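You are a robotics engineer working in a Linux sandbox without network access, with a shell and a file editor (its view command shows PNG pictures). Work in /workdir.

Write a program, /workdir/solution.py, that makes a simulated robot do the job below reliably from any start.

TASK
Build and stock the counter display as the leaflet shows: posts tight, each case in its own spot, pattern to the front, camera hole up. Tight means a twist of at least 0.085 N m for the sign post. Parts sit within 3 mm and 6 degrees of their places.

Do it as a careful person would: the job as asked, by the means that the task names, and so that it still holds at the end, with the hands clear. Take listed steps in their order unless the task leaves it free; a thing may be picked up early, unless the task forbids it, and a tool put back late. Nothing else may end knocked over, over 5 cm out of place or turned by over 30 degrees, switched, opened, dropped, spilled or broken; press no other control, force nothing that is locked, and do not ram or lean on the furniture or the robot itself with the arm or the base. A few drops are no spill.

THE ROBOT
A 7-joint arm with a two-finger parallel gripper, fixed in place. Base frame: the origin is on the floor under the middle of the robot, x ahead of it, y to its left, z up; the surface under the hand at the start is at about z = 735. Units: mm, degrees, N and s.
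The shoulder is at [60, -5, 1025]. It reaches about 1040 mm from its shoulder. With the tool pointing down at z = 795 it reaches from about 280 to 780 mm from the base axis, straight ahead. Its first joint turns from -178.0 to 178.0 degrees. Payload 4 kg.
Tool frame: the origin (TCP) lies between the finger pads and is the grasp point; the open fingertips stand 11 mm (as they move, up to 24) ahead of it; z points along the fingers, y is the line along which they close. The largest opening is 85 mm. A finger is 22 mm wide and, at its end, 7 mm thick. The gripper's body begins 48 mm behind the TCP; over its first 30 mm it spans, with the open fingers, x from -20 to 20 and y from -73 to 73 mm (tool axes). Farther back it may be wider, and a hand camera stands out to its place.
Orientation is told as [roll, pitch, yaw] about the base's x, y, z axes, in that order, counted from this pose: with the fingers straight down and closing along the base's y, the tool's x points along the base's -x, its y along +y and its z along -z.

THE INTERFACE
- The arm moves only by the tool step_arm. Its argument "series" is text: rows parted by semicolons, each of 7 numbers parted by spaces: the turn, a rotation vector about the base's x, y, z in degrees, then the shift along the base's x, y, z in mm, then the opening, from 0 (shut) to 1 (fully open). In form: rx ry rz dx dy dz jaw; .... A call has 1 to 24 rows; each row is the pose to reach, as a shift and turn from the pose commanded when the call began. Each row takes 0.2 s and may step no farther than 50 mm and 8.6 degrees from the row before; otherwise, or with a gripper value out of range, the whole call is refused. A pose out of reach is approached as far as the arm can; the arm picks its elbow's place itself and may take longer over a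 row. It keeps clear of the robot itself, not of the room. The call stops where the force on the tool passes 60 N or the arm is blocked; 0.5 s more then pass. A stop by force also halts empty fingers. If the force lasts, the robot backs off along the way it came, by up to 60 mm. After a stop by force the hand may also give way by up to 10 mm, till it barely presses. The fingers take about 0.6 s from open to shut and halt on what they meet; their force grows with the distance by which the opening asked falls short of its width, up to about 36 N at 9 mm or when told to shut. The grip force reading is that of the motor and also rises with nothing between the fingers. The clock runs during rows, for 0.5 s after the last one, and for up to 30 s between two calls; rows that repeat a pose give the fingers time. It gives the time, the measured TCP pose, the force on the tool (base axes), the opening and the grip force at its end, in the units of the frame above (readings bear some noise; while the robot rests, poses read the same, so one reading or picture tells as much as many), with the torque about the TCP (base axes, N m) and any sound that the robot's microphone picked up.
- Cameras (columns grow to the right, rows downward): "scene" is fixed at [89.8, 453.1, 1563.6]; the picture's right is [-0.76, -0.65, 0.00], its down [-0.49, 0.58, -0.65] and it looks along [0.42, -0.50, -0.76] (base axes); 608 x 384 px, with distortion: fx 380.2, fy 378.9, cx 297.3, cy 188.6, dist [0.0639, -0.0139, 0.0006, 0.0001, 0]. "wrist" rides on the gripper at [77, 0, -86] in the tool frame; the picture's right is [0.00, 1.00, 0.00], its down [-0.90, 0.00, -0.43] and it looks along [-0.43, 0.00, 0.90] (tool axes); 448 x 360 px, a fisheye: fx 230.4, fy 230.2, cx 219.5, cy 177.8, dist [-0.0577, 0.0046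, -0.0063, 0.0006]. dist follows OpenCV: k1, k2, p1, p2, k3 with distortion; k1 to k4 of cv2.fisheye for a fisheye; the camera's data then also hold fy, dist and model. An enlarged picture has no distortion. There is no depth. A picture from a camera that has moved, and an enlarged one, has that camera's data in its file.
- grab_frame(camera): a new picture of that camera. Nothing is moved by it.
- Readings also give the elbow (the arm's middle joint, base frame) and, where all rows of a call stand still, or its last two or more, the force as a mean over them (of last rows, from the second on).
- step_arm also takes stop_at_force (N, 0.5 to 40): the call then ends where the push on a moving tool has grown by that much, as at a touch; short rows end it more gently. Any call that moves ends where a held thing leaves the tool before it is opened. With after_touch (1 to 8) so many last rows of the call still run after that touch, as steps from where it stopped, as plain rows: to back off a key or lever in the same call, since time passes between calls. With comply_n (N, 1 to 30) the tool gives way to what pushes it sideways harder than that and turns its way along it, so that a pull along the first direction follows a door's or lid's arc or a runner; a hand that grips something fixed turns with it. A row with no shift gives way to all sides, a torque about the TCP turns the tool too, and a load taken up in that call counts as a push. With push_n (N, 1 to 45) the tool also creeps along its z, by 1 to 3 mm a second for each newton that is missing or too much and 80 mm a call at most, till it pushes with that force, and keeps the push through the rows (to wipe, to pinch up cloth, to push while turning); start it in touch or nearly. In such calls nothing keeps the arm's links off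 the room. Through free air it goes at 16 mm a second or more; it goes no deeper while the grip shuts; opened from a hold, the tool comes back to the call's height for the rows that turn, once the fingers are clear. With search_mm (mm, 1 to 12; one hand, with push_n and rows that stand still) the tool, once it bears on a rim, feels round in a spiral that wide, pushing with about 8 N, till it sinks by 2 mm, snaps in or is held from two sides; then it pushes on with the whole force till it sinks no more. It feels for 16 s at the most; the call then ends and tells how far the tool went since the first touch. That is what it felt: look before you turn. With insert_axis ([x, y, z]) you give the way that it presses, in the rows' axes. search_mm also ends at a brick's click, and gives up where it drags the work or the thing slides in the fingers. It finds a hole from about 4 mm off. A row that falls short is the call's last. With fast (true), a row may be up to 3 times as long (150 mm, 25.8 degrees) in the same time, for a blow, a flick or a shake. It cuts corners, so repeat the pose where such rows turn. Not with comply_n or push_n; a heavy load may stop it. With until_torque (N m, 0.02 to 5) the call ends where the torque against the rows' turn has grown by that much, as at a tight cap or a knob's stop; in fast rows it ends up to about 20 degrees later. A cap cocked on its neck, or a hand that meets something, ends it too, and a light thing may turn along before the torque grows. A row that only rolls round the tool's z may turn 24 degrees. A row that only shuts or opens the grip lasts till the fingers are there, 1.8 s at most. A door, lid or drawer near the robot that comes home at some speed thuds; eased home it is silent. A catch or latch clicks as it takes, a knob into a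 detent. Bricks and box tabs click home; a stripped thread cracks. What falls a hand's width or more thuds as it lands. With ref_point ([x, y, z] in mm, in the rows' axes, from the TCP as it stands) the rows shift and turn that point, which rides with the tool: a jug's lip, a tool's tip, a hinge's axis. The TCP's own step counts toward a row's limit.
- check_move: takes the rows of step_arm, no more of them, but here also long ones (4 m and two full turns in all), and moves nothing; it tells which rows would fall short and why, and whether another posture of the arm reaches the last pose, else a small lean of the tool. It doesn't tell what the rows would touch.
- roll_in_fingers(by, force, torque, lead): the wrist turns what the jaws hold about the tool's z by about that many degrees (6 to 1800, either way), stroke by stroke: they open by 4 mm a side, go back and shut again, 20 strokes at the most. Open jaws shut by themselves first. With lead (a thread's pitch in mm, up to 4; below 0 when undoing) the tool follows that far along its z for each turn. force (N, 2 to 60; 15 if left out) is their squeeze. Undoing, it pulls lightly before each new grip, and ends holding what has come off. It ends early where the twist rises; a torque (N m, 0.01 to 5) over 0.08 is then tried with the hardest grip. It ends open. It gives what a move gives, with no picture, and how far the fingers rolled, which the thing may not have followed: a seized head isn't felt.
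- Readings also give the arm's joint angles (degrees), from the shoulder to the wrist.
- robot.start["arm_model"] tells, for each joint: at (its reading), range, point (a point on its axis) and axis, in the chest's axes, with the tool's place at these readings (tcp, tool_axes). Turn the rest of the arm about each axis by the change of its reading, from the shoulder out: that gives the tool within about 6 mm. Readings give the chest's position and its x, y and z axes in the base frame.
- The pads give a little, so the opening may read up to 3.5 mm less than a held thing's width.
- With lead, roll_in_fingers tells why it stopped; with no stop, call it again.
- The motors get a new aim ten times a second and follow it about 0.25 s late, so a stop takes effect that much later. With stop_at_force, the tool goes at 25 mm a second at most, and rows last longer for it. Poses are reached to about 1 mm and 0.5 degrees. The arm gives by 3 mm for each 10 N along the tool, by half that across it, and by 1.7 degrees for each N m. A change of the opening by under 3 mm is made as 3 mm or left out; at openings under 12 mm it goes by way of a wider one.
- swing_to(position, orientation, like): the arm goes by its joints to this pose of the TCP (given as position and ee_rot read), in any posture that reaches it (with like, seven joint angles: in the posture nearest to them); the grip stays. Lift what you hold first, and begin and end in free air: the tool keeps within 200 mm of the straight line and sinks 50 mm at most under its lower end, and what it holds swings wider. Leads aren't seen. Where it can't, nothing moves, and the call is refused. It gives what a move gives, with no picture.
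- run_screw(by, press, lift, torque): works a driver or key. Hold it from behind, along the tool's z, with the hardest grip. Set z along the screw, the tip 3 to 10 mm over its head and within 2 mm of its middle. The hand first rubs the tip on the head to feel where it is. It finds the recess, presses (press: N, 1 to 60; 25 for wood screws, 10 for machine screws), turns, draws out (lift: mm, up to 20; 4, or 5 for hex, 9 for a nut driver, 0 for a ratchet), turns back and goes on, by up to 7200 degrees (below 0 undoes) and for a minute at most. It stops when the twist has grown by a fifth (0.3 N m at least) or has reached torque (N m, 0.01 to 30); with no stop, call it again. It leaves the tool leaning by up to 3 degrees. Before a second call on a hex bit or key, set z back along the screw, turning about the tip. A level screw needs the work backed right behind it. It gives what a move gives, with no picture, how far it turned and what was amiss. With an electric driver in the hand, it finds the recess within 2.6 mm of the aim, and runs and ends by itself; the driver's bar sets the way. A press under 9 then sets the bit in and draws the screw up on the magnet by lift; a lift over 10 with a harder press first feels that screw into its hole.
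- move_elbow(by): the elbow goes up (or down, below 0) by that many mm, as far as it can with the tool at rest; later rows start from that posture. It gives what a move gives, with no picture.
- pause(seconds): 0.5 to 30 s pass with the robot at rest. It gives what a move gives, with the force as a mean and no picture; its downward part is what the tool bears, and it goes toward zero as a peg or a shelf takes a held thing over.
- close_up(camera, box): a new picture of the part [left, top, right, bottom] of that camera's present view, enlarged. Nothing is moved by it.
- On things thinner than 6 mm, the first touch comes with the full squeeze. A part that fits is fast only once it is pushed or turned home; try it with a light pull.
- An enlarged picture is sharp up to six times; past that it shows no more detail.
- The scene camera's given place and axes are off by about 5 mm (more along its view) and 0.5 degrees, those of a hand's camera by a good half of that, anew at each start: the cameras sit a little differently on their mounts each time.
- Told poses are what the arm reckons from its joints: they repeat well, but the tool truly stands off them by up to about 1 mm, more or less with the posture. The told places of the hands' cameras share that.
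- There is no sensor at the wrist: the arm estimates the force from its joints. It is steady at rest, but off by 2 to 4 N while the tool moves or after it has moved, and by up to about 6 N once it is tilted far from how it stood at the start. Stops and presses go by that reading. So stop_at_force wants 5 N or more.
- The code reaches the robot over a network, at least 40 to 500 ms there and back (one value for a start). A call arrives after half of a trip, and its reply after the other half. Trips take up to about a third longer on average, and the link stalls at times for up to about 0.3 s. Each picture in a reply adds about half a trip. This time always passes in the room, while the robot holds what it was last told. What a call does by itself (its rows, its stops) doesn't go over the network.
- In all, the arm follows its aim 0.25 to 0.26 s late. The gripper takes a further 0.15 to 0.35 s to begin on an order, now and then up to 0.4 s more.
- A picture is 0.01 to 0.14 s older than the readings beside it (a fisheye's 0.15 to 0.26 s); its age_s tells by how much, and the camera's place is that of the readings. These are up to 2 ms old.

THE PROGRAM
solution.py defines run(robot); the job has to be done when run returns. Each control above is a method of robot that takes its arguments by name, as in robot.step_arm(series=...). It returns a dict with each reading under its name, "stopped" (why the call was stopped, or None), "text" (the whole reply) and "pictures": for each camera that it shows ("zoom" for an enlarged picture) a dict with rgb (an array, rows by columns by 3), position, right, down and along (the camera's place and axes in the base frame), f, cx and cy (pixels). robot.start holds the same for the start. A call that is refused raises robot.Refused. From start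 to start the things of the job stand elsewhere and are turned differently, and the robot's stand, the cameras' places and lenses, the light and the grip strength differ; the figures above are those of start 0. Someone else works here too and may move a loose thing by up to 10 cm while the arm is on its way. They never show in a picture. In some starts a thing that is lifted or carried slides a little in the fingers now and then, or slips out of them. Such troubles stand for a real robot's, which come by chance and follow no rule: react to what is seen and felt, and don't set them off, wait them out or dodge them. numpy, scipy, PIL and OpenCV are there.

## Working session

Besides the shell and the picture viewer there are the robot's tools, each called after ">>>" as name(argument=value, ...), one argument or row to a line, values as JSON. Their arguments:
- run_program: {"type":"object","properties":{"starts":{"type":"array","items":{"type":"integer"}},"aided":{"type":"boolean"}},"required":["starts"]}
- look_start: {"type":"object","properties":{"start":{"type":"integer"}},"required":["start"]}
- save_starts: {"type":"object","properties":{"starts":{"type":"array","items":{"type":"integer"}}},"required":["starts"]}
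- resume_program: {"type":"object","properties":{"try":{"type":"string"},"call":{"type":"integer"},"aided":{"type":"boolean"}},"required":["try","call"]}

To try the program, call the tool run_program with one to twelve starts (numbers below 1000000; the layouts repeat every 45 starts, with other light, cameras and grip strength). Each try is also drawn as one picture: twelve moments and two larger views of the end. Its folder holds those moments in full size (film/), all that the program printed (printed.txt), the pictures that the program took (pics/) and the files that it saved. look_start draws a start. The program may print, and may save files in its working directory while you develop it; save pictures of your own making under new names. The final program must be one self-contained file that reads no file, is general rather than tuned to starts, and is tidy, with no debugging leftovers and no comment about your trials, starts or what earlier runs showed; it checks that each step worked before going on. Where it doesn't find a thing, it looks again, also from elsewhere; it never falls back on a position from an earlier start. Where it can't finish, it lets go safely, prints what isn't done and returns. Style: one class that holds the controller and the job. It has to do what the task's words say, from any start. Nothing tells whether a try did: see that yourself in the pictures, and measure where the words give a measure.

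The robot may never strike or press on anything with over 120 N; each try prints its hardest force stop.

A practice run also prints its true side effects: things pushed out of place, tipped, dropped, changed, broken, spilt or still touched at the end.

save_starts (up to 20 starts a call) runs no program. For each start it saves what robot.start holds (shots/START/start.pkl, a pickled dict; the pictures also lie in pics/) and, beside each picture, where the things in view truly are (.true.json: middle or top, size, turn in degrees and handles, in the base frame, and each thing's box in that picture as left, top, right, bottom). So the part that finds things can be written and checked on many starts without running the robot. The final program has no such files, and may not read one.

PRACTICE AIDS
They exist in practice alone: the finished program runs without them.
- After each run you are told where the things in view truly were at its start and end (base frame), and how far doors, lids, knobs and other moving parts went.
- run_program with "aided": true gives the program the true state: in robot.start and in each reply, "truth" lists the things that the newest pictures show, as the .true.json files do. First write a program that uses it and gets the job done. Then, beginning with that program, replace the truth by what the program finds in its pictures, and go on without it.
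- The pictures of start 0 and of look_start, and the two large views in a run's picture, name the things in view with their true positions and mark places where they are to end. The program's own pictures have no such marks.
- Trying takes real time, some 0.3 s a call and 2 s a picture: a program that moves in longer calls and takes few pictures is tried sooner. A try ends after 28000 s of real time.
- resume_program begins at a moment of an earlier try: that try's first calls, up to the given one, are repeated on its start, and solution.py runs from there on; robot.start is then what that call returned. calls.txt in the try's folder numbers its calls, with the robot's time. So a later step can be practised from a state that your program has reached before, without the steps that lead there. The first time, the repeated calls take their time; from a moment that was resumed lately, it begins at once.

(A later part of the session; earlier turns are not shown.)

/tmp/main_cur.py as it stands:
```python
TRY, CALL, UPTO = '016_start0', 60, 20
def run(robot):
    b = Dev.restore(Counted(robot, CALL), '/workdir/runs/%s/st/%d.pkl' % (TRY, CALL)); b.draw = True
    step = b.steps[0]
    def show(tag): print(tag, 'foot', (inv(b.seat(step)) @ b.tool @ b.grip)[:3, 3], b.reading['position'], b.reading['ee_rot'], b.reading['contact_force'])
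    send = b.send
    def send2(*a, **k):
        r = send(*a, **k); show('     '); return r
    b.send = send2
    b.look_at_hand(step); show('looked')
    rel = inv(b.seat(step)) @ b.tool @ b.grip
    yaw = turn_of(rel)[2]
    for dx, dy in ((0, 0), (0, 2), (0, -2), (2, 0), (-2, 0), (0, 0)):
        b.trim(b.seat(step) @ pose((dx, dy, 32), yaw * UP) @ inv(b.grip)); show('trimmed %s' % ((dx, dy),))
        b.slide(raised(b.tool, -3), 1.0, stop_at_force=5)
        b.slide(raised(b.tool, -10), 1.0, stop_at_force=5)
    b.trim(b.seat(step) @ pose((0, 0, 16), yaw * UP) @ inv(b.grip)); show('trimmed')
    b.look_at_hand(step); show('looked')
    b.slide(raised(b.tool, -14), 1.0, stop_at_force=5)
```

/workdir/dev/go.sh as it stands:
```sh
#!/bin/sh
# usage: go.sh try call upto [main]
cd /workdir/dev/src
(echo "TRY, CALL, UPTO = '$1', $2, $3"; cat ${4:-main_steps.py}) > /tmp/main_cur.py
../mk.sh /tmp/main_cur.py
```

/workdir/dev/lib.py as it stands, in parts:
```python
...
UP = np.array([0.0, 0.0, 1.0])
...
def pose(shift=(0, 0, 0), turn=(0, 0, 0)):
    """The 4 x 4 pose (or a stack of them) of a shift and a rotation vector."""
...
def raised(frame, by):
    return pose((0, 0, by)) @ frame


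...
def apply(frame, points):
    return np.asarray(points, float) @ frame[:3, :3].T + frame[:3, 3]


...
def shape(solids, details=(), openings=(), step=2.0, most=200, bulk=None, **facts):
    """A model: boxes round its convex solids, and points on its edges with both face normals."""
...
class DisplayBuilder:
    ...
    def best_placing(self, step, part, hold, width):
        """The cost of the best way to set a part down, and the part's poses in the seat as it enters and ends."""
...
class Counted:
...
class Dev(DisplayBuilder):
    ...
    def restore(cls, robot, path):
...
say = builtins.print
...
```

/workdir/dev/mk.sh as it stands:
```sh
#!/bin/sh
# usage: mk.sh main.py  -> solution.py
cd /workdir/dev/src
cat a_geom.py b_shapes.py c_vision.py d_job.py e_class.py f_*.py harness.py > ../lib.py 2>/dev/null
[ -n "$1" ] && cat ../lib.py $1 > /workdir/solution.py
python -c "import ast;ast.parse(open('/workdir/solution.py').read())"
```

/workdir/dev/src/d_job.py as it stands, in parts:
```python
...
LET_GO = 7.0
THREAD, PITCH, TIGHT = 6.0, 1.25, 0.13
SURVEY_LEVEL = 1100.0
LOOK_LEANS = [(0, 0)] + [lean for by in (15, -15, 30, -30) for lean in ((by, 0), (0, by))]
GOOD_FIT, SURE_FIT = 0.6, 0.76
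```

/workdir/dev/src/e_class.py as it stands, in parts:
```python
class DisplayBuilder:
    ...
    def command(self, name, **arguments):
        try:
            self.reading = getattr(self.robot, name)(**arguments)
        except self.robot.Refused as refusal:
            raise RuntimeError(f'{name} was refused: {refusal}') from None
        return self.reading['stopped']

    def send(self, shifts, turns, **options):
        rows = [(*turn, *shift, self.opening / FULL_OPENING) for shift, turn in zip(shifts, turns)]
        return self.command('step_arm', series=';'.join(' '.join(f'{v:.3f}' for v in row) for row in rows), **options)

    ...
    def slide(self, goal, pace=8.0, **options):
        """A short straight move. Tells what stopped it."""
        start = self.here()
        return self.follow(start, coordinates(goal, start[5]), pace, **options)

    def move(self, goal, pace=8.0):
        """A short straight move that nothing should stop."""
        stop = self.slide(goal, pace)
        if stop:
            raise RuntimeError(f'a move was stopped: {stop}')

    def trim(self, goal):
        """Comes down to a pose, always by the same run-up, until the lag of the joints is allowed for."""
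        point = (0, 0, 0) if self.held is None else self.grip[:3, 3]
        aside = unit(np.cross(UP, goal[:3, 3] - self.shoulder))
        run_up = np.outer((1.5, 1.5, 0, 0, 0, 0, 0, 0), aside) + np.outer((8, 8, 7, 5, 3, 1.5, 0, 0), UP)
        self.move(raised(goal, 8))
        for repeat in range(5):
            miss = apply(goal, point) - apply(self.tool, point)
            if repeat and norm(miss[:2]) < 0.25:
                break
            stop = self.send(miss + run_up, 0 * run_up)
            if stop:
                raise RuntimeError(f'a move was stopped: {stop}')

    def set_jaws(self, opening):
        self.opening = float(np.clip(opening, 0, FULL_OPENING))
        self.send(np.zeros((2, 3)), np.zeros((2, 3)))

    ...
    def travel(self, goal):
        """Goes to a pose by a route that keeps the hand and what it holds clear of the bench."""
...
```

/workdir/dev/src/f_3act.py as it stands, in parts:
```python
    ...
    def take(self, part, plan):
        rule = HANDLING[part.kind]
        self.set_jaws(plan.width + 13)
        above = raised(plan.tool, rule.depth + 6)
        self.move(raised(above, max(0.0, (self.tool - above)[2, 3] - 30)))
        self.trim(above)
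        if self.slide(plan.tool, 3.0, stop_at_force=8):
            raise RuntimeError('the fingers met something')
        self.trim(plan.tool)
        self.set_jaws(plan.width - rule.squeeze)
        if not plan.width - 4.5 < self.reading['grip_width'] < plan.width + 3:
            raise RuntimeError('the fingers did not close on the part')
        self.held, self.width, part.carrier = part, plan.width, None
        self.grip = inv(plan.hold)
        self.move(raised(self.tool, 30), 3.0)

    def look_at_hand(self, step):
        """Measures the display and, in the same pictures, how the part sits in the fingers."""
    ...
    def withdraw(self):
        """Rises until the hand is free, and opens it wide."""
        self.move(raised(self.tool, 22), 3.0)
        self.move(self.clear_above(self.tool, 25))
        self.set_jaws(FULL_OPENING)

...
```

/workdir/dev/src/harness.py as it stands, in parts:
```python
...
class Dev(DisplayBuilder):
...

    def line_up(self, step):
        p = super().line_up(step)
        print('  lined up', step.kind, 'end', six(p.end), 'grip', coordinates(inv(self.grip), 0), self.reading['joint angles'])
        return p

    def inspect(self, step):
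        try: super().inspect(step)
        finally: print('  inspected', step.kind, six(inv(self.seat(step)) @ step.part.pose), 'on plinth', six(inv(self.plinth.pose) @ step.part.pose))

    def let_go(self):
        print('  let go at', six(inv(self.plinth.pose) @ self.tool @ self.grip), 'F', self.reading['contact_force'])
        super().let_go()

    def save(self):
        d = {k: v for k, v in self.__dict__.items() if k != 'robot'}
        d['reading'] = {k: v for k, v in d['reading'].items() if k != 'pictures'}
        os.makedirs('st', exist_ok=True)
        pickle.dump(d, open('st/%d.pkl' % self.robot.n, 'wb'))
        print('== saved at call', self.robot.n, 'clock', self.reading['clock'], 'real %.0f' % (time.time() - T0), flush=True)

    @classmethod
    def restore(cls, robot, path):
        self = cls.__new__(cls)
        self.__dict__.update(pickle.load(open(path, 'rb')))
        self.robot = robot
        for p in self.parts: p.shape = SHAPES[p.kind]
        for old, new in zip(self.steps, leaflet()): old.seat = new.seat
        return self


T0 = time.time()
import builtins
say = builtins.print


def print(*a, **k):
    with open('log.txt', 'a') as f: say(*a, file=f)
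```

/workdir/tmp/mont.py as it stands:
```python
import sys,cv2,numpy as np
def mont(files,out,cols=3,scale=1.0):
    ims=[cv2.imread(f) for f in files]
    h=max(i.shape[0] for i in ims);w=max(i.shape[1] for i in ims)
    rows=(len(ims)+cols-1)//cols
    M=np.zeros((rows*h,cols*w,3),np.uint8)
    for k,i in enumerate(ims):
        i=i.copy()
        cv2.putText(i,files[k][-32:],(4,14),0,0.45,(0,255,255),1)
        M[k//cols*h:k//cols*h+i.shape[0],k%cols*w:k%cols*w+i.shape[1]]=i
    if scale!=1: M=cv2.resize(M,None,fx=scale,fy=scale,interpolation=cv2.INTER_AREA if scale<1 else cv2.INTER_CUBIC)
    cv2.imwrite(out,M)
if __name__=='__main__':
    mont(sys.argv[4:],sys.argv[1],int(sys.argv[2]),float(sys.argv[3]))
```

```bash
cd /workdir/runs/018_start0; grep -v "stopped" log.txt | cut -c1-150 | head -70
```

```text
   [62] fit#103 post 0.93 d=[-0.08  0.06 -0.02 -0.04  0.08 -0.  ] -> [545.17 -10.05 783.18   0.28  -0.05 105.  ]
   [62] fit#104 plinth 0.95 d=[-0.12  0.23  0.57  0.    0.    0.01] -> [475.16 -95.37 757.64   0.     0.   -89.89]
looked foot [-0.19 -0.83 25.53] [545.5, -10.8, 1012.2] [0.0, 0.2, -45.0] [0.4, -0.3, 0.3]
      foot [ 0.04  0.9  39.43] [546.1, -9.9, 1026.1] [0.0, -0.2, -45.0] [0.1, -0.6, 0.0]
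      foot [ 0.24 -0.8  32.63] [544.4, -10.1, 1019.3] [0.0, -0.2, -45.0] [-0.5, 0.1, 0.6]
      foot [-0.16  0.4  31.83] [545.6, -9.7, 1018.5] [0.0, -0.2, -45.0] [-0.2, 0.3, -0.2]
      foot [ 0.64 -0.3  31.83] [544.9, -10.5, 1018.5] [0.0, -0.2, -45.0] [-0.1, -0.3, 1.0]
      foot [-0.26  0.   32.23] [545.2, -9.6, 1018.9] [0.0, -0.2, -45.0] [0.4, -0.8, 1.3]
      foot [-0.36  0.   32.23] [545.2, -9.5, 1018.9] [0.0, -0.2, -45.0] [-0.5, 0.8, 0.8]
trimmed (0, 0) foot [-0.36  0.   32.23] [545.2, -9.5, 1018.9] [0.0, -0.2, -45.0] [-0.5, 0.8, 0.8]
      foot [-0.36  0.2  29.53] [545.4, -9.5, 1016.2] [0.0, -0.2, -45.0] [-0.1, 0.8, 0.7]
      foot [-0.36  0.5  19.23] [545.7, -9.5, 1005.9] [0.0, -0.2, -45.0] [1.0, -0.2, -0.2]
      foot [ 0.64  1.9  39.83] [547.1, -10.5, 1026.5] [0.0, -0.2, -45.0] [0.1, -0.2, 0.3]
      foot [ 0.04  2.3  32.13] [547.5, -9.9, 1018.8] [0.0, -0.2, -45.0] [-1.5, 0.4, -1.1]
      foot [-0.16  1.8  32.13] [547.0, -9.7, 1018.8] [0.0, -0.2, -45.0] [-0.3, 0.9, 0.1]
      foot [ 0.34  2.2  31.83] [547.4, -10.2, 1018.5] [0.0, -0.2, -45.0] [0.5, 0.9, 0.3]
      foot [-0.06  2.4  31.63] [547.6, -9.8, 1018.3] [0.0, -0.2, -45.0] [-0.5, -0.3, 0.1]
      foot [ 0.14  1.7  32.53] [546.9, -10.0, 1019.2] [0.0, -0.2, -45.0] [-0.2, -0.9, 1.6]
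trimmed (0, 2) foot [ 0.14  1.7  32.53] [546.9, -10.0, 1019.2] [0.0, -0.2, -45.0] [-0.2, -0.9, 1.6]
      foot [ 0.24  2.1  29.53] [547.3, -10.1, 1016.2] [0.0, -0.2, -45.0] [-0.7, -0.8, 2.1]
      foot [ 0.04  2.   19.53] [547.2, -9.9, 1006.2] [0.0, -0.2, -45.0] [1.0, 0.3, 0.7]
      foot [-1.08 -2.34 39.83] [543.7, -10.2, 1026.5] [0.1, 0.2, -45.0] [-0.5, 0.7, 0.1]
      foot [ 0.8  -3.03 32.23] [543.3, -11.8, 1018.9] [0.0, 0.2, -45.0] [-0.5, -0.2, 1.6]
      foot [-0.1  -1.83 31.93] [544.5, -10.9, 1018.6] [0.0, 0.2, -45.0] [1.1, -0.1, 1.1]
trimmed (0, -2) foot [-0.1  -1.83 31.93] [544.5, -10.9, 1018.6] [0.0, 0.2, -45.0] [1.1, -0.1, 1.1]
      foot [-0.29 -1.53 29.13] [544.8, -10.7, 1015.8] [0.0, 0.2, -45.0] [0.5, 0.2, 0.9]
      foot [-0.29 -1.33 18.73] [545.0, -10.7, 1005.4] [0.0, 0.2, -45.0] [0.3, 0.4, 0.6]
      foot [ 0.42 -0.64 40.53] [545.4, -11.7, 1027.2] [0.1, 0.2, -45.0] [-0.4, -0.1, 0.3]
      foot [ 2.81 -0.33 31.63] [546.0, -13.8, 1018.3] [0.0, 0.2, -45.0] [0.7, 0.6, 0.3]
      foot [ 2.21  0.07 32.23] [546.4, -13.2, 1018.9] [0.0, 0.2, -45.0] [-0.6, 0.6, 0.6]
trimmed (2, 0) foot [ 2.21  0.07 32.23] [546.4, -13.2, 1018.9] [0.0, 0.2, -45.0] [-0.6, 0.6, 0.6]
      foot [ 2.51  0.27 29.13] [546.6, -13.5, 1015.8] [0.0, 0.2, -45.0] [0.3, 0.1, 0.8]
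      foot [ 2.01 -0.03 19.23] [546.3, -13.0, 1005.9] [0.0, 0.2, -45.0] [1.4, -0.5, 0.9]
      foot [-1.38  0.69 39.63] [545.6, -8.2, 1026.3] [0.0, -0.3, -45.0] [0.3, 0.3, -0.2]
      foot [-1.78 -0.21 32.23] [544.7, -7.8, 1018.9] [0.0, -0.3, -45.0] [-0.1, 0.0, 0.7]
      foot [-1.98  0.19 32.23] [545.1, -7.6, 1018.9] [0.0, -0.3, -45.0] [-0.8, 0.0, 1.2]
trimmed (-2, 0) foot [-1.98  0.19 32.23] [545.1, -7.6, 1018.9] [0.0, -0.3, -45.0] [-0.8, 0.0, 1.2]
      foot [-2.08  0.29 29.53] [545.2, -7.5, 1016.2] [0.0, -0.3, -45.0] [-0.3, -0.5, 0.4]
      foot [-1.98  0.29 19.23] [545.2, -7.6, 1005.9] [0.0, -0.3, -45.0] [0.3, -0.2, 0.5]
      foot [ 0.62  0.89 39.73] [545.8, -10.2, 1026.4] [0.0, -0.3, -45.0] [-0.4, 0.4, -0.7]
      foot [-0.18 -0.61 31.94] [544.3, -9.4, 1018.6] [0.0, -0.3, -45.0] [0.2, -0.2, 0.5]
      foot [ 0.12  0.19 32.53] [545.1, -9.7, 1019.2] [0.0, -0.3, -45.0] [0.2, -0.5, 0.3]
trimmed (0, 0) foot [ 0.12  0.19 32.53] [545.1, -9.7, 1019.2] [0.0, -0.3, -45.0] [0.2, -0.5, 0.3]
      foot [ 0.02  0.49 29.33] [545.4, -9.6, 1016.0] [0.0, -0.3, -45.0] [-0.1, 0.0, 0.6]
      foot [-0.08  0.49 19.13] [545.4, -9.5, 1005.8] [0.0, -0.3, -45.0] [0.5, 0.1, 0.6]
      foot [-0.69 -0.93 24.53] [545.4, -10.3, 1011.2] [0.0, 0.2, -45.0] [-0.6, -0.1, 1.0]
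      foot [ 0.61  0.27 15.43] [546.6, -11.6, 1002.1] [0.0, 0.2, -45.0] [-0.7, -0.3, 1.1]
      foot [-0.49 -0.13 16.43] [546.2, -10.5, 1003.1] [0.0, 0.2, -45.0] [0.0, 0.1, 0.8]
      foot [-0.09 -0.03 16.23] [546.3, -10.9, 1002.9] [0.0, 0.2, -45.0] [-0.3, -0.3, 0.0]
trimmed foot [-0.09 -0.03 16.23] [546.3, -10.9, 1002.9] [0.0, 0.2, -45.0] [-0.3, -0.3, 0.0]
   [104] fit#105 post 0.92 d=[-0.07 -0.25 -0.06  0.03 -0.03 -0.  ] -> [545.85 -10.53 773.94   0.25  -0.01 105.  ]
   [104] fit#106 plinth 0.96 d=[ 0.07 -0.32  0.71  0.   -0.   -0.01] -> [474.84 -95.43 757.78  -0.    -0.   -89.9 ]
looked foot [ 0.22  0.15 16.17] [546.3, -10.9, 1002.9] [0.0, 0.2, -45.0] [-0.3, -0.3, 0.0]
      foot [-0.58  1.62  5.37] [547.2, -10.1, 992.1] [0.1, 0.1, -45.0] [2.0, 1.9, 1.1]
```

```bash
cd /workdir/dev/src; python - <<'EOF'
s=open('e_class.py').read()
s=s.replace("if repeat and norm(miss[:2]) < 0.25:","if repeat and norm(miss[:2]) < 0.35:")
open('e_class.py','w').write(s)
s=open('f_3act.py').read()
s=s.replace("""        self.move(raised(above, max(0.0, (self.tool - above)[2, 3] - 30)))
        self.trim(above)
        if self.slide(plan.tool, 3.0, stop_at_force=8):
            raise RuntimeError('the fingers met something')
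        self.trim(plan.tool)
""","""        self.move(raised(above, max(8.0, (self.tool - above)[2, 3] - 30)))
        self.trim(above)
        if self.sink(plan.tool, 3.0, 8) > 1.5:
            raise RuntimeError('the fingers met something')
""")
i=s.index('    def line_up'); j=s.index('    def let_go')
s=s[:i]+'''    def line_up(self, step):
        """Brings the held part to a little above its seat, and measures it there."""
        for _ in range(4):
            placing = self.best_placing(step, self.held, inv(self.grip), self.width)[1]
            self.travel(raised(self.seat(step) @ placing.enter @ inv(self.grip), 12))
            self.look_at_hand(step)
            goal = raised(self.seat(step) @ placing.enter, 12)
            if np.abs(apply(self.held.pose, self.held.shape.corners) - apply(goal, self.held.shape.corners)).max() < 4:
                return placing
        raise RuntimeError('the part would not line up')

    def set_down(self, step):
        """Lowers the held part into its seat, a little to one side or another if it catches, and lets go."""
        for nudge in NUDGES:
            placing = self.line_up(step)
            seat, hold = self.seat(step) @ pose((*nudge, 0)), inv(self.grip)
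            self.trim(raised(seat @ placing.enter @ hold, 2.5))
            left = self.sink(seat @ placing.end @ hold, 1.2, 6)
            if left < 2.5 + THREAD * (step.kind == 'post'):
                break
            self.move(raised(seat @ placing.enter @ hold, 4), 2.0)
        else:
            raise RuntimeError('the part did not go in')
        if step.kind == 'post':
            self.screw()
        part = step.part = self.held
        self.let_go()
        part.pose, part.carrier = self.seat(step), self.plinth
        self.withdraw()

    def screw(self):
        """Starts the held post's thread, and turns the post until it is tight."""
        self.send(np.zeros((12, 3)), np.outer(np.arange(1, 13) * -15, UP), push_n=5)
        self.opening = self.width + 8
        for _ in range(8):
            stop = self.command('roll_in_fingers', by=720, force=30, torque=TIGHT, lead=PITCH)
            if stop and 'torque asked' in stop and self.reading['fingers rolled'] < 15:
                return
        raise RuntimeError('the post did not get tight')

'''+s[j:]
open('f_3act.py','w').write(s)
s=open('e_class.py').read()
s=s.replace('''    def set_jaws''','''    def sink(self, goal, pace, force):
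        """Goes down to a pose, or until a touch, with no turn. Tells how far above it the tool stays."""
        point = (0, 0, 0) if self.held is None else self.grip[:3, 3]
        way = apply(goal, point) - apply(self.tool, point)
        shares = np.r_[np.linspace(0, 1, min(int(norm(way) / pace), 21) + 2)[1:], 1]
        self.send(np.outer(shares, way), np.zeros((len(shares), 3)), stop_at_force=force)
        return (self.tool - goal)[2, 3]

    def set_jaws''')
open('e_class.py','w').write(s)
s=open('d_job.py').read()
s=s.replace("THREAD, PITCH, TIGHT = 6.0, 1.25, 0.13\n","THREAD, PITCH, TIGHT = 6.0, 1.25, 0.13\nNUDGES = [(0, 0), (0, 0), (0, 0.9), (0, -0.9), (0.9, 0), (-0.9, 0)]\n")
open('d_job.py','w').write(s)
s=open('harness.py').read()
s=s.replace("    def let_go(self):","""    def sink(self, goal, pace, force):
        left = super().sink(goal, pace, force)
        print('  sank, left %.1f' % left, 'F', self.reading['contact_force'])
        return left

    def let_go(self):""")
open('harness.py','w').write(s)
EOF
../go.sh 010_start0 31 20
```

```text
(no output)
```

>>> resume_program(
  try="010_start0",
  call=31,
)

```text
start 0: the program ran to its end; ended at 106 s after 12 calls; force stops 0; side effects: none; picture: runs/019_start0/film.png
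truly, at the start (base frame, mm): display plinth middle [475.0, -95.0, 756.0], turned -90.0 degrees; white riser middle [285.0, -403.0, 774.0], turned -167.0 degrees; white riser middle [270.0, -295.0, 774.0], turned -40.0 degrees; display shelf middle [320.0, -95.0, 749.0], turned -90.0 degrees; header sign middle [485.0, -450.0, 782.0], turned 0.0 degrees; yellow price card middle [410.0, -335.0, 770.0], turned -90.0 degrees; red offer card middle [460.0, -335.0, 770.0], turned -90.0 degrees; purple case holder middle [305.0, 145.0, 754.0], turned -90.0 degrees; teal wave phone case middle [453.0, 280.0, 822.0], turned -90.0 degrees; purple case holder middle [355.0, 145.0, 754.0], turned -90.0 degrees; orange dotted phone case middle [303.0, 280.0, 822.0], turned -90.0 degrees; purple case holder middle [405.0, 145.0, 754.0], turned -90.0 degrees; yellow star phone case middle [503.0, 280.0, 822.0], turned -90.0 degrees; purple case holder middle [466.0, 127.0, 754.0], turned 95.0 degrees; white heart phone case middle [353.0, 280.0, 822.0], turned -90.0 degrees; purple case holder middle [707.0, -73.0, 748.0], turned 80.0 degrees
truly, at the end (base frame, mm): display plinth middle [475.0, -95.0, 756.0], turned -90.0 degrees; white riser middle [285.0, -403.0, 774.0], turned -167.0 degrees; white riser middle [270.0, -295.0, 774.0], turned -40.0 degrees; display shelf middle [320.0, -95.0, 749.0], turned -90.0 degrees; header sign middle [485.0, -450.0, 782.0], turned 0.0 degrees; yellow price card middle [410.0, -335.0, 770.0], turned -90.0 degrees; red offer card middle [460.0, -335.0, 770.0], turned -90.0 degrees; purple case holder middle [305.0, 145.0, 754.0], turned -90.0 degrees; teal wave phone case middle [453.0, 280.0, 822.0], turned -90.0 degrees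; purple case holder middle [355.0, 145.0, 754.0], turned -90.0 degrees; orange dotted phone case middle [303.0, 280.0, 822.0], turned -90.0 degrees; purple case holder middle [405.0, 145.0, 754.0], turned -90.0 degrees; yellow star phone case middle [503.0, 280.0, 822.0], turned -90.0 degrees; purple case holder middle [466.0, 127.0, 754.0], turned 95.0 degrees; white heart phone case middle [353.0, 280.0, 822.0], turned -90.0 degrees; purple case holder middle [707.0, -73.0, 748.0], turned 80.0 degrees
step 0 post failed at call 43 RuntimeError('the way was stopped: stopped in row 13: the held thing left the tool; the commanded pose is now the measured one')
```

```bash
cd /workdir/runs/019_start0; cat log.txt | cut -c1-250 | head -8; cat moves.txt | cut -c1-220; ls film; python ../../tmp/mont.py ../../tmp/a.png 2 1 film/09* film/11*
```

```text
=== step 0 post None
   [33] fit#99 tray+ 0.86 d=[ 0.83 -0.55 -0.    0.    0.   -0.01] -> [ 486.24 -390.48  757.07    0.      0.    -89.93]
   [34] fit#100 post 0.88 d=[-0.06 -1.37 -0.04 -0.09  0.1   0.  ] -> [ 544.77 -310.35  757.03    0.01    0.15  -89.93]
  take post None hold [   0.      0.    228.99    0.     -0.   -150.  ] cost 0.6 tool [ 545.13 -310.76  986.02    0.1     0.09  120.07] j (array([-32.68,  39.42,   0.  ,  60.56,   0.  ,  80.15, -27.24]), np.float64(0.0))
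  sank, left 0.3 F [-0.7, 0.3, 1.0]
  taken width 14.0 force [1.1, 0.4, -0.1] [-28.4, 38.5, 9.8, 56.9, -6.3, 85.0, -23.7]
   [43] step_arm stopped: stopped in row 13: the held thing left the tool; the commanded pose is now the measured one [546.6, -54.3, 1013.1] [-0.6, 0.4, 2.2]
Traceback (most recent call last):
32 step_arm 80.2 [546.4, -309.3, 1071.2] [0.3, 0.1, 120.2] [-0.2, 0.2, 1.0] 85.0 [-28.5, 38.7, 9.9, 46.5, -5.9, 95.2, -24.1] 3.631 14.736 -29.632 6.573 -210.867 -60.542 1.000 10
33 grab_frame None None None None None None  1
34 close_up None None None None None None  1
35 step_arm 83.1 [546.4, -309.1, 1071.3] [0.3, 0.1, 120.2] [-0.2, 0.2, 1.0] 27.6 [-28.5, 38.7, 9.9, 46.5, -5.9, 95.2, -24.1] 0.000 0.000 0.000 0.000 0.000 0.000 0.318 2
36 step_arm 85.0 [545.9, -310.9, 1041.1] [-0.2, 0.0, 120.2] [-0.1, -0.1, 2.1] 27.6 [-28.7, 38.4, 9.6, 52.4, -6.2, 89.5, -23.5] 0.341 -0.118 -0.130 -1.266 -1.663 -30.000 0.318 6
37 step_arm 86.5 [544.5, -310.8, 1029.7] [-0.2, 0.0, 119.7] [0.6, -0.3, 0.6] 27.6 [-28.6, 38.3, 9.7, 54.7, -6.2, 87.4, -23.8] 0.004 0.264 -0.130 -0.766 0.137 -11.081 0.318 4
38 step_arm 88.9 [545.3, -310.8, 1022.2] [-0.2, 0.0, 119.7] [-0.5, -0.7, 0.6] 27.6 [-28.5, 38.5, 9.7, 55.8, -6.2, 86.1, -23.7] 0.000 0.000 0.000 0.634 0.037 -7.681 0.318 8
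39 step_arm 92.4 [545.1, -311.1, 986.3] [-0.2, 0.0, 119.7] [-0.7, 0.3, 1.0] 27.6 [-28.3, 39.2, 9.6, 61.0, -6.3, 80.2, -23.4] 0.000 0.000 0.000 -0.166 0.037 -36.181 0.318 14
40 step_arm 94.0 [545.2, -311.1, 986.6] [-0.2, 0.0, 119.7] [-0.7, 0.3, 1.3] 14.0 [-28.3, 39.2, 9.6, 61.0, -6.3, 80.2, -23.4] 0.000 0.000 0.000 0.000 0.000 0.000 0.024 2
41 step_arm 97.3 [544.8, -310.6, 1015.9] [-0.2, 0.0, 119.7] [1.1, 0.4, -0.1] 14.0 [-28.4, 38.5, 9.8, 56.9, -6.3, 85.0, -23.7] -0.000 0.000 -0.000 0.000 0.000 30.000 0.024 13
42 step_arm 102.5 [545.3, -160.5, 1014.8] [0.4, -0.2, -142.6] [0.3, -0.7, 1.1] 14.0 [-25.8, 29.7, -13.0, 73.4, 7.0, 77.4, 50.4] -0.259 -0.062 97.691 0.587 150.324 -1.921 0.024 22
43 step_arm 105.7 [546.6, -54.3, 1013.1] [0.3, -0.3, -73.8] [-0.6, 0.4, 2.2] 1.0 [-24.6, 29.1, -30.0, 78.2, 14.7, 76.3, 100.6] -0.111 0.022 97.692 0.587 150.324 -1.921 0.024 22
00_77s.png
01_77s.png
02_83s.png
03_83s.png
04_89s.png
05_89s.png
06_94s.png
07_94s.png
08_102s.png
09_102s.png
10_106s.png
11_106s.png
```

View /workdir/runs/019_start0/film.png

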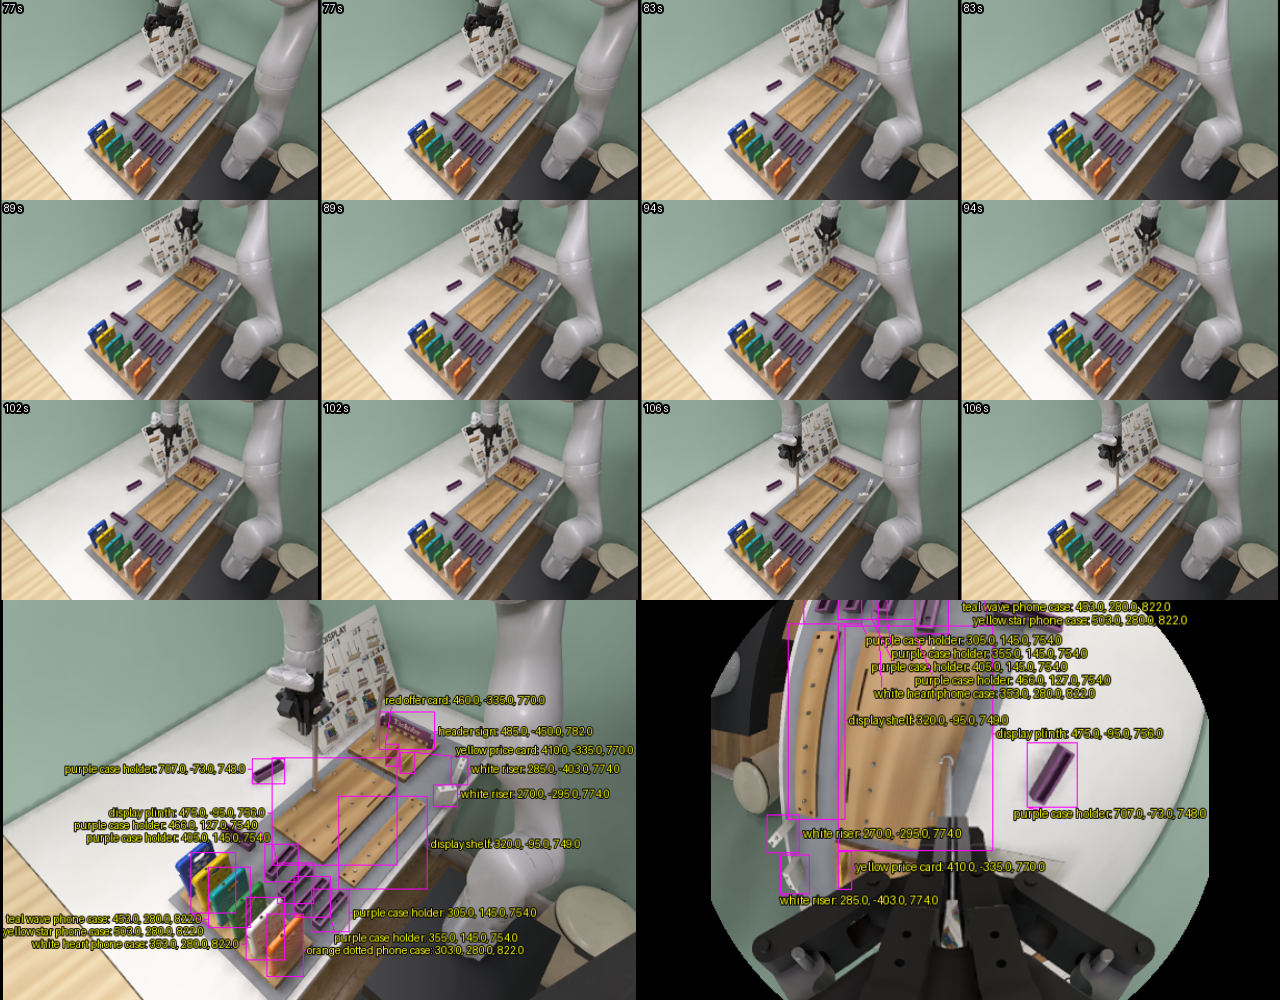

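```bash
cd /workdir/dev/src; cat > main_x.py <<'EOF'
def run(robot):
    b = Dev.restore(Counted(robot, CALL), '/workdir/runs/%s/st/%d.pkl' % (TRY, CALL)); b.draw = True
    say(robot.start['text'])
    b.robot.close_up(camera='wrist', box=[130, 120, 310, 300])
    b.command('pause', seconds=1.0); say(b.reading['grip_width'], b.reading['grip_force'])
    b.robot.close_up(camera='wrist', box=[130, 120, 310, 300])
    b.robot.close_up(camera='scene', box=[240, 80, 360, 200])
EOF
../go.sh 019_start0 43 20 main_x.py
```

```text
(no output)
```

>>> resume_program(
  try="019_start0",
  call=43,
)

```text
start 0: the program ran to its end; ended at 111 s after 4 calls; force stops 0; side effects: show post0 is still touched; picture: runs/020_start0/film.png
truly, at the start (base frame, mm): display plinth middle [475.0, -95.0, 756.0], turned -90.0 degrees; white riser middle [285.0, -403.0, 774.0], turned -167.0 degrees; white riser middle [270.0, -295.0, 774.0], turned -40.0 degrees; display shelf middle [320.0, -95.0, 749.0], turned -90.0 degrees; header sign middle [485.0, -450.0, 782.0], turned 0.0 degrees; yellow price card middle [410.0, -335.0, 770.0], turned -90.0 degrees; red offer card middle [460.0, -335.0, 770.0], turned -90.0 degrees; purple case holder middle [305.0, 145.0, 754.0], turned -90.0 degrees; teal wave phone case middle [453.0, 280.0, 822.0], turned -90.0 degrees; purple case holder middle [355.0, 145.0, 754.0], turned -90.0 degrees; orange dotted phone case middle [303.0, 280.0, 822.0], turned -90.0 degrees; purple case holder middle [405.0, 145.0, 754.0], turned -90.0 degrees; yellow star phone case middle [503.0, 280.0, 822.0], turned -90.0 degrees; purple case holder middle [466.0, 127.0, 754.0], turned 95.0 degrees; white heart phone case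 middle [353.0, 280.0, 822.0], turned -90.0 degrees; purple case holder middle [707.0, -73.0, 748.0], turned 80.0 degrees
truly, at the end (base frame, mm): display plinth middle [475.0, -95.0, 756.0], turned -90.0 degrees; white riser middle [285.0, -403.0, 774.0], turned -167.0 degrees; white riser middle [270.0, -295.0, 774.0], turned -40.0 degrees; display shelf middle [320.0, -95.0, 749.0], turned -90.0 degrees; header sign middle [485.0, -450.0, 782.0], turned 0.0 degrees; yellow price card middle [410.0, -335.0, 770.0], turned -90.0 degrees; red offer card middle [460.0, -335.0, 770.0], turned -90.0 degrees; purple case holder middle [305.0, 145.0, 754.0], turned -90.0 degrees; teal wave phone case middle [453.0, 280.0, 822.0], turned -90.0 degrees; purple case holder middle [355.0, 145.0, 754.0], turned -90.0 degrees; orange dotted phone case middle [303.0, 280.0, 822.0], turned -90.0 degrees; purple case holder middle [405.0, 145.0, 754.0], turned -90.0 degrees; yellow star phone case middle [503.0, 280.0, 822.0], turned -90.0 degrees; purple case holder middle [466.0, 127.0, 754.0], turned 95.0 degrees; white heart phone case middle [353.0, 280.0, 822.0], turned -90.0 degrees; purple case holder middle [707.0, -73.0, 748.0], turned 80.0 degrees
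clock: 107.6
position: [546.2, -10.6, 1012.4]
ee_rot: [0.1, -0.3, -44.9]
contact_force: [0.1, 0.4, 0.8]
mean force: [0.13, 0.39, 0.75]
ft_torque: [-0.26, -0.23, -0.02]
grip_width: 14.0
grip_force: 36.0
joint angles: [-23.6, 30.2, -37.2, 78.7, 18.4, 76.8, 121.2]
elbow: [248.0, -88.9, 1390.1]
joints allow a turn about the tool's z of: [360.0, -90.0]
chest position: [0.2, 0.1, 1024.8]
chest axes: [[1.0, 0.0, 0.0], [0.0, 1.0, 0.0], [0.0, 0.0, 1.0]]
14.0 35.3
```

```bash
cd /workdir/runs/020_start0; python ../../tmp/mont.py ../../tmp/a.png 3 1 pics/*.png
```

```text
(no output)
```

```bash
cd /workdir/dev/src; ../go.sh 010_start14 31 20
```

```text
(no output)
```

>>> resume_program(
  try="010_start14",
  call=31,
)

```text
start 14: the program ran to its end; ended at 606 s after 144 calls; force stops 0; side effects: none; picture: runs/021_start14/film.png
truly, at the start (base frame, mm): display plinth middle [480.0, 279.0, 756.0], turned -45.0 degrees; white riser middle [583.0, -59.0, 774.0], turned 154.0 degrees; white riser middle [524.0, -36.0, 774.0], turned 110.0 degrees; display shelf middle [370.0, 170.0, 749.0], turned -45.0 degrees; header sign middle [738.0, 35.0, 782.0], turned 45.0 degrees; yellow price card middle [604.0, 63.0, 770.0], turned -45.0 degrees; red offer card middle [639.0, 99.0, 770.0], turned -45.0 degrees; purple case holder middle [197.0, 334.0, 754.0], turned 131.0 degrees; teal wave phone case middle [200.0, 529.0, 822.0], turned -45.0 degrees; purple case holder middle [226.0, 365.0, 754.0], turned -45.0 degrees; orange dotted phone case middle [94.0, 423.0, 822.0], turned -45.0 degrees; purple case holder middle [261.0, 400.0, 754.0], turned -45.0 degrees; yellow star phone case middle [235.0, 564.0, 822.0], turned -45.0 degrees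; purple case holder middle [297.0, 435.0, 754.0], turned -45.0 degrees; white heart phone case middle [129.0, 459.0, 822.0], turned -45.0 degrees; purple case holder middle [574.0, 463.0, 748.0], turned 161.0 degrees
truly, at the end (base frame, mm): display plinth middle [480.0, 278.0, 756.0], turned -45.0 degrees; white riser middle [606.0, 191.0, 792.0], turned -45.0 degrees; white riser middle [394.0, 404.0, 792.0], turned -45.0 degrees; display shelf middle [500.0, 298.0, 827.0], turned 135.0 degrees; header sign middle [738.0, 35.0, 782.0], turned 45.0 degrees; yellow price card middle [604.0, 63.0, 770.0], turned -45.0 degrees; red offer card middle [639.0, 99.0, 770.0], turned -45.0 degrees; purple case holder middle [197.0, 334.0, 754.0], turned 131.0 degrees; teal wave phone case middle [200.0, 529.0, 822.0], turned -45.0 degrees; purple case holder middle [226.0, 365.0, 754.0], turned -45.0 degrees; orange dotted phone case middle [94.0, 423.0, 822.0], turned -45.0 degrees; purple case holder middle [261.0, 400.0, 754.0], turned -45.0 degrees; yellow star phone case middle [235.0, 564.0, 822.0], turned -45.0 degrees; purple case holder middle [297.0, 435.0, 754.0], turned -45.0 degrees; white heart phone case middle [129.0, 459.0, 822.0], turned -45.0 degrees; purple case holder middle [574.0, 463.0, 748.0], turned 161.0 degrees
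step 0 ok 59
step 1 ok 92
step 2 ok 121
step 3 ok 147
step 4 shelf failed at call 175 RuntimeError('the part does not sit right')
```

```bash
cd /workdir/runs/021_start14; cat log.txt | sed 's/np.float64//; s/; the commanded pose.*got//; s/the force on the tool changed by as much as was asked/FORCE/' | cut -c1-200 | grep -v "^  File\|^    "
```

```text
=== step 0 post None
   [33] fit#84 tray+ 0.82 d=[ 0.13 -0.71 -0.   -0.    0.    0.11] -> [694.02  79.36 757.38   0.     0.   -44.9 ]
   [34] fit#85 post 0.82 d=[ 0.4  -0.58 -0.01 -0.1   0.15  0.  ] -> [679.58 177.65 757.37  -0.04   0.18 -44.9 ]
  take post None hold [   0.      0.    228.99    0.     -0.   -150.  ] cost 5.3 tool [680.28 177.51 986.36   0.03   0.18 165.1 ] j (array([ 15.95,  52.08,   0.  ,  35.65,   0.  ,  92.43, -30.85]), (0
  sank, left -0.3 F [1.3, -0.5, -0.1]
  taken width 13.9 force [0.6, -0.3, -3.0] [16.3, 53.2, 1.7, 27.9, -1.1, 99.2, -30.8]
   [46] fit#86 post 0.94 d=[ 0.4   0.25  0.9   0.04 -0.18 -0.01] -> [468.14 389.49 782.52  -0.49   0.34 150.21]
   [46] fit#87 plinth 0.96 d=[-0.38 -0.84 -0.38 -0.01  0.01  0.09] -> [477.11 279.77 757.01  -0.     0.01 -44.89]
  lined up post end [   0.     0.     0.4   -0.    -0.  -165. ] grip [  -0.47    0.01  229.88    0.06   -0.18 -150.01] [34.1, 38.7, -20.8, 59.6, 13.1, 83.9, 128.2]
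   [50] step_arm stopped: stopped in row 14: FORCE [469.2, 390.5, 993.3] [0.7, 0.3, -0.7]
  sank, left 6.0 F [0.7, 0.3, -0.7]
   [53] roll_in_fingers stopped: the twist at the wrist rose to the torque asked for [468.8, 390.2, 987.5] [0.7, -0.3, -0.9]
   [54] roll_in_fingers stopped: the twist at the wrist rose to the torque asked for [468.8, 390.2, 987.4] [0.3, 0.3, -1.2]
  let go at [-84.32  73.59   0.5    0.27   0.02  68.39] F [0.3, 0.3, -1.2]
   [59] fit#88 post 0.83 d=[ 0.33  0.11  0.12 -0.11  0.16  0.  ] -> [467.32 389.9  757.14  -0.05   0.21 -44.89]
  inspected post [ 0.33  0.11  0.    0.01 -0.01 -0.  ] on plinth [-84.67  71.11   0.     0.01  -0.01  -0.  ]
== saved at call 59 clock 248.8 real 92
=== step 1 post None
   [62] fit#89 tray+ 0.82 d=[-1.19  0.96 -0.    0.    0.   -0.03] -> [693.86  80.88 757.38   0.     0.   -44.92]
   [63] fit#90 post 0.77 d=[ 0.37 -0.49 -0.02  0.17  0.43  0.  ] -> [721.98 136.88 757.36   0.33   0.34 -44.92]
  take post None hold [   0.      0.    228.99    0.     -0.   -120.  ] cost 344.5 tool [ 722.72  135.17  986.33    0.43    0.18 -164.92] j (array([ 11.34,  61.84,   0.  ,  14.85,   0.  , 103.41,   3.
  sank, left 0.1 F [1.5, -0.6, 0.0]
  taken width 13.9 force [1.7, -0.8, -2.3] [11.0, 61.9, -3.6, 9.1, 3.0, 107.5, 4.3]
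   [75] fit#91 post 0.93 d=[ 0.84  0.18  2.7  -0.07 -1.73 -0.  ] -> [594.97 269.46 780.46  -2.05  -1.19 105.19]
   [75] fit#92 plinth+ 0.91 d=[-1.03  0.52  0.32  0.    0.    0.03] -> [476.75 280.86 757.71   0.     0.   -44.86]
   [78] fit#93 post 0.96 d=[ 0.13 -0.02 -0.56  0.03 -0.04 -0.01] -> [586.09 271.02 784.01   0.21   0.16 105.21]
   [78] fit#94 plinth+ 0.93 d=[ 0.47  0.    0.46 -0.   -0.   -0.01] -> [477.09 280.53 757.85  -0.    -0.   -44.87]
  lined up post end [  0.    0.    0.4   0.    0.  150. ] grip [  -0.66   -0.82  231.09    1.56   -0.85 -120.01] [15.6, 46.0, -29.6, 47.4, 19.3, 91.9, 128.2]
  sank, left 5.2 F [2.2, -1.3, 5.6]
   [86] roll_in_fingers stopped: the twist at the wrist rose to the torque asked for [589.0, 268.6, 990.6] [1.2, -0.9, -0.6]
   [87] roll_in_fingers stopped: the twist at the wrist rose to the torque asked for [588.8, 268.6, 990.7] [0.7, 0.0, -1.1]
  let go at [91.49 75.41  1.84  1.13 -0.7  -8.42] F [0.7, 0.0, -1.1]
   [92] fit#95 post 0.87 d=[ 1.8  -1.45 -0.09 -0.17  0.15 -0.  ] -> [587.67 268.58 757.75  -0.1    0.21 -44.87]
  inspected post [ 1.8  -1.45 -0.    0.    0.   -0.  ] on plinth [86.8  69.55 -0.    0.    0.   -0.  ]
== saved at call 92 clock 439.4 real 175
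=== step 2 riser white
   [95] fit#96 riser 0.98 d=[ 1.77 -1.82  0.59 -0.37 -0.18  0.  ] -> [582.41 -57.05 739.29  -0.16   0.19  63.64]
   [95] fit#97 riser 0.88 d=[ 1.38  0.16 -1.71 -0.1   0.25  0.06] -> [523.45 -33.77 739.48  -0.2    0.27  20.46]
   [96] fit#98 riser 0.98 d=[-0.64  0.63 -0.2   0.08 -0.09  0.04] -> [522.63 -33.4  739.28  -0.1    0.2   20.5 ]
  take riser white hold [ 0.    0.   61.84  0.   -0.   90.  ] cost 0.3 tool [522.82 -33.25 801.12  -0.14   0.17 110.5 ] j (array([ -3.99,  38.86,   0.  , 101.44,   0.  ,  39.86, -65.69]), (0.0))
  sank, left -0.4 F [1.6, -0.2, 0.6]
  taken width 45.9 force [1.1, -1.1, -2.2] [5.3, 36.0, 14.3, 100.6, -11.5, 45.0, -55.1]
   [110] fit#99 riser 0.99 d=[ 0.14  0.09 -0.13  0.09  0.07  0.01] -> [ 389.97  406.12  777.09   -0.52    0.29 -135.01]
   [110] fit#100 plinth+ 0.95 d=[ 2.48 -0.69  0.48  0.    0.   -0.31] -> [478.36 278.29 757.87   0.     0.   -45.18]
  lined up riser end [  0.    0.    0.4   0.    0.  180. ] grip [ 0.09  0.14 61.71  0.07  0.09 90.01] [40.6, 42.6, -16.9, 86.4, 13.9, 53.3, 73.4]
  sank, left -0.7 F [2.5, 1.1, -0.8]
  let go at [-149.69   28.56   -0.29    0.04   -0.18  -89.83] F [2.5, 1.1, -0.8]
   [121] fit#101 riser 0.94 d=[ 0.34 -0.35 -0.29  0.15  0.21  0.13] -> [392.69 404.7  757.59   0.07   0.26  44.95]
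  inspected riser [ 0.34 -0.35  0.   -0.    0.    0.13] on plinth [-150.05   28.34    0.     -0.     -0.     90.13]
== saved at call 121 clock 501.2 real 199
=== step 3 riser white
   [124] fit#102 riser 0.93 d=[-0.21  0.96  1.45  0.26  0.45  0.17] -> [581.46 -56.81 740.75  -0.17   0.74  63.8 ]
   [125] fit#103 riser 0.97 d=[-0.16 -0.62 -0.71 -0.01 -0.63 -0.07] -> [581.94 -57.23 740.04   0.16   0.17  63.73]
  take riser white hold [  0.     0.    64.41   0.    -0.   180.  ] cost 0.2 tool [ 582.19  -57.28  804.44    0.05    0.22 -116.27] j (array([-6.25, 44.35,  0.  , 88.01,  0.  , 47.86, 70.  ]), (0.0))
  sank, left 0.3 F [1.7, 0.4, 0.2]
  taken width 18.0 force [0.8, -0.1, -2.1] [-5.5, 41.4, 1.7, 87.0, -1.6, 51.5, 71.4]
   [139] fit#104 riser 0.98 d=[ 0.08  0.48  1.01 -0.27 -0.24  0.11] -> [ 604.12  191.67  775.58    0.44    0.41 -135.2 ]
   [139] fit#105 plinth+ 0.91 d=[-1.15  0.46 -0.26 -0.01  0.    0.11] -> [477.88 279.43 757.13  -0.01   0.   -45.06]
  lined up riser end [  0.    0.    0.4   0.    0.  180. ] grip [  -0.08    0.48   65.42    0.27   -0.24 -179.89] [30.9, 47.8, 22.4, 75.0, -18.9, 60.6, -141.1]
  sank, left 0.2 F [1.3, -0.6, -0.1]
  let go at [150.56  28.65   0.56  -0.09   0.01 -90.14] F [1.3, -0.6, -0.1]
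   [147] fit#106 riser 0.97 d=[ 0.25 -0.04  0.01  0.27  0.17 -0.02] -> [604.14 192.89 757.13   0.19   0.28  44.92]
  inspected riser [ 0.25 -0.04  0.   -0.   -0.01 -0.02] on plinth [150.44  28.25   0.     0.    -0.01  89.98]
== saved at call 147 clock 553.6 real 218
=== step 4 shelf wood
   [149] fit#107 shelf 0.91 d=[ 0.62 -0.45 -3.74  0.32 -0.36 -0.29] -> [368.72 171.81 737.38  -2.18  -3.86 134.87]
   [150] fit#108 shelf 0.87 d=[-0.9   0.65 -0.05  0.98  0.04  0.05] -> [368.9  170.71 737.29  -1.75  -2.69 134.94]
  take shelf wood hold [ 2.28  0.   24.57  0.    6.    0.  ] cost 1.5 tool [366.4  171.72 761.81  -2.83  -6.31 134.84] j (array([  34.5 ,   34.84,    0.  ,  128.51,    0.  ,   14.3 , -103.41]), (0.0))
  sank, left -0.2 F [1.5, -0.9, -0.1]
  taken width 45.9 force [1.4, 0.2, -3.1] [40.4, 30.0, 7.6, 127.7, 7.7, 19.1, -86.5]
   [164] fit#109 shelf 0.93 d=[ 0.58 -0.17 -0.3  -0.01 -1.71  0.02] -> [498.28 299.26 836.34  -0.5   -1.47 -45.33]
   [164] fit#110 plinth+ 0.89 d=[ 0.52  0.1   0.68 -0.    0.02 -0.07] -> [478.32 279.13 758.06   0.     0.02 -45.13]
   [164] fit#111 riser 0.00 d=[ 0.  0.  0. -0.  0.  0.] -> [392.55 405.47 758.12   0.02   0.01  45.  ]
   [164] fit#112 riser 0.00 d=[ 0. -0.  0. -0. -0. -0.] -> [604.47 192.44 758.     0.02   0.01  44.85]
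   [167] fit#113 shelf 0.90 d=[-0.01  0.15  0.18 -0.11 -0.08 -0.04] -> [497.93 299.11 837.44  -0.03   0.14 -45.28]
   [167] fit#114 plinth+ 0.90 d=[ 0.18  0.03  0.58 -0.01  0.02 -0.01] -> [478.47 279.03 757.97   0.     0.02 -45.14]
   [167] fit#115 riser 0.00 d=[ 0.  0.  0.  0. -0.  0.] -> [392.71 405.37 758.02   0.01   0.01  44.99]
   [167] fit#116 riser 0.00 d=[ 0. -0. -0. -0. -0. -0.] -> [604.62 192.32 757.91   0.02   0.01  44.84]
  lined up shelf end [0.  0.  0.4 0.  0.  0. ] grip [ 2.83  0.02 24.37 -0.12  7.78 -0.  ] [15.7, 44.2, -24.8, 81.1, 10.8, 59.6, 94.8]
  sank, left 0.5 F [0.2, -0.1, 0.3]
  let go at [ 0.84 28.47 60.86  0.32 -0.3   0.21] F [0.2, -0.1, 0.3]
   [175] fit#117 shelf 0.93 d=[ 0.28 -0.25 -1.22 -0.13 -0.66  0.05] -> [498.69 298.45 816.75  -0.38  -0.55 -45.11]
  inspected shelf [ 0.28 -0.25 -1.22 -0.13 -0.66  0.05] on plinth [ 0.47 28.03 58.78 -0.13 -0.66  0.03]
Traceback (most recent call last):
RuntimeError: the part does not sit right

== saved at call 175 clock 606.1 real 236
```

```bash
cd /workdir/runs/021_start14; python ../../tmp/mont.py ../../tmp/a.png 2 0.8 ov/149_107* ov/150_108* ov/167_113* ov/175_117*
```

```text
(no output)
```

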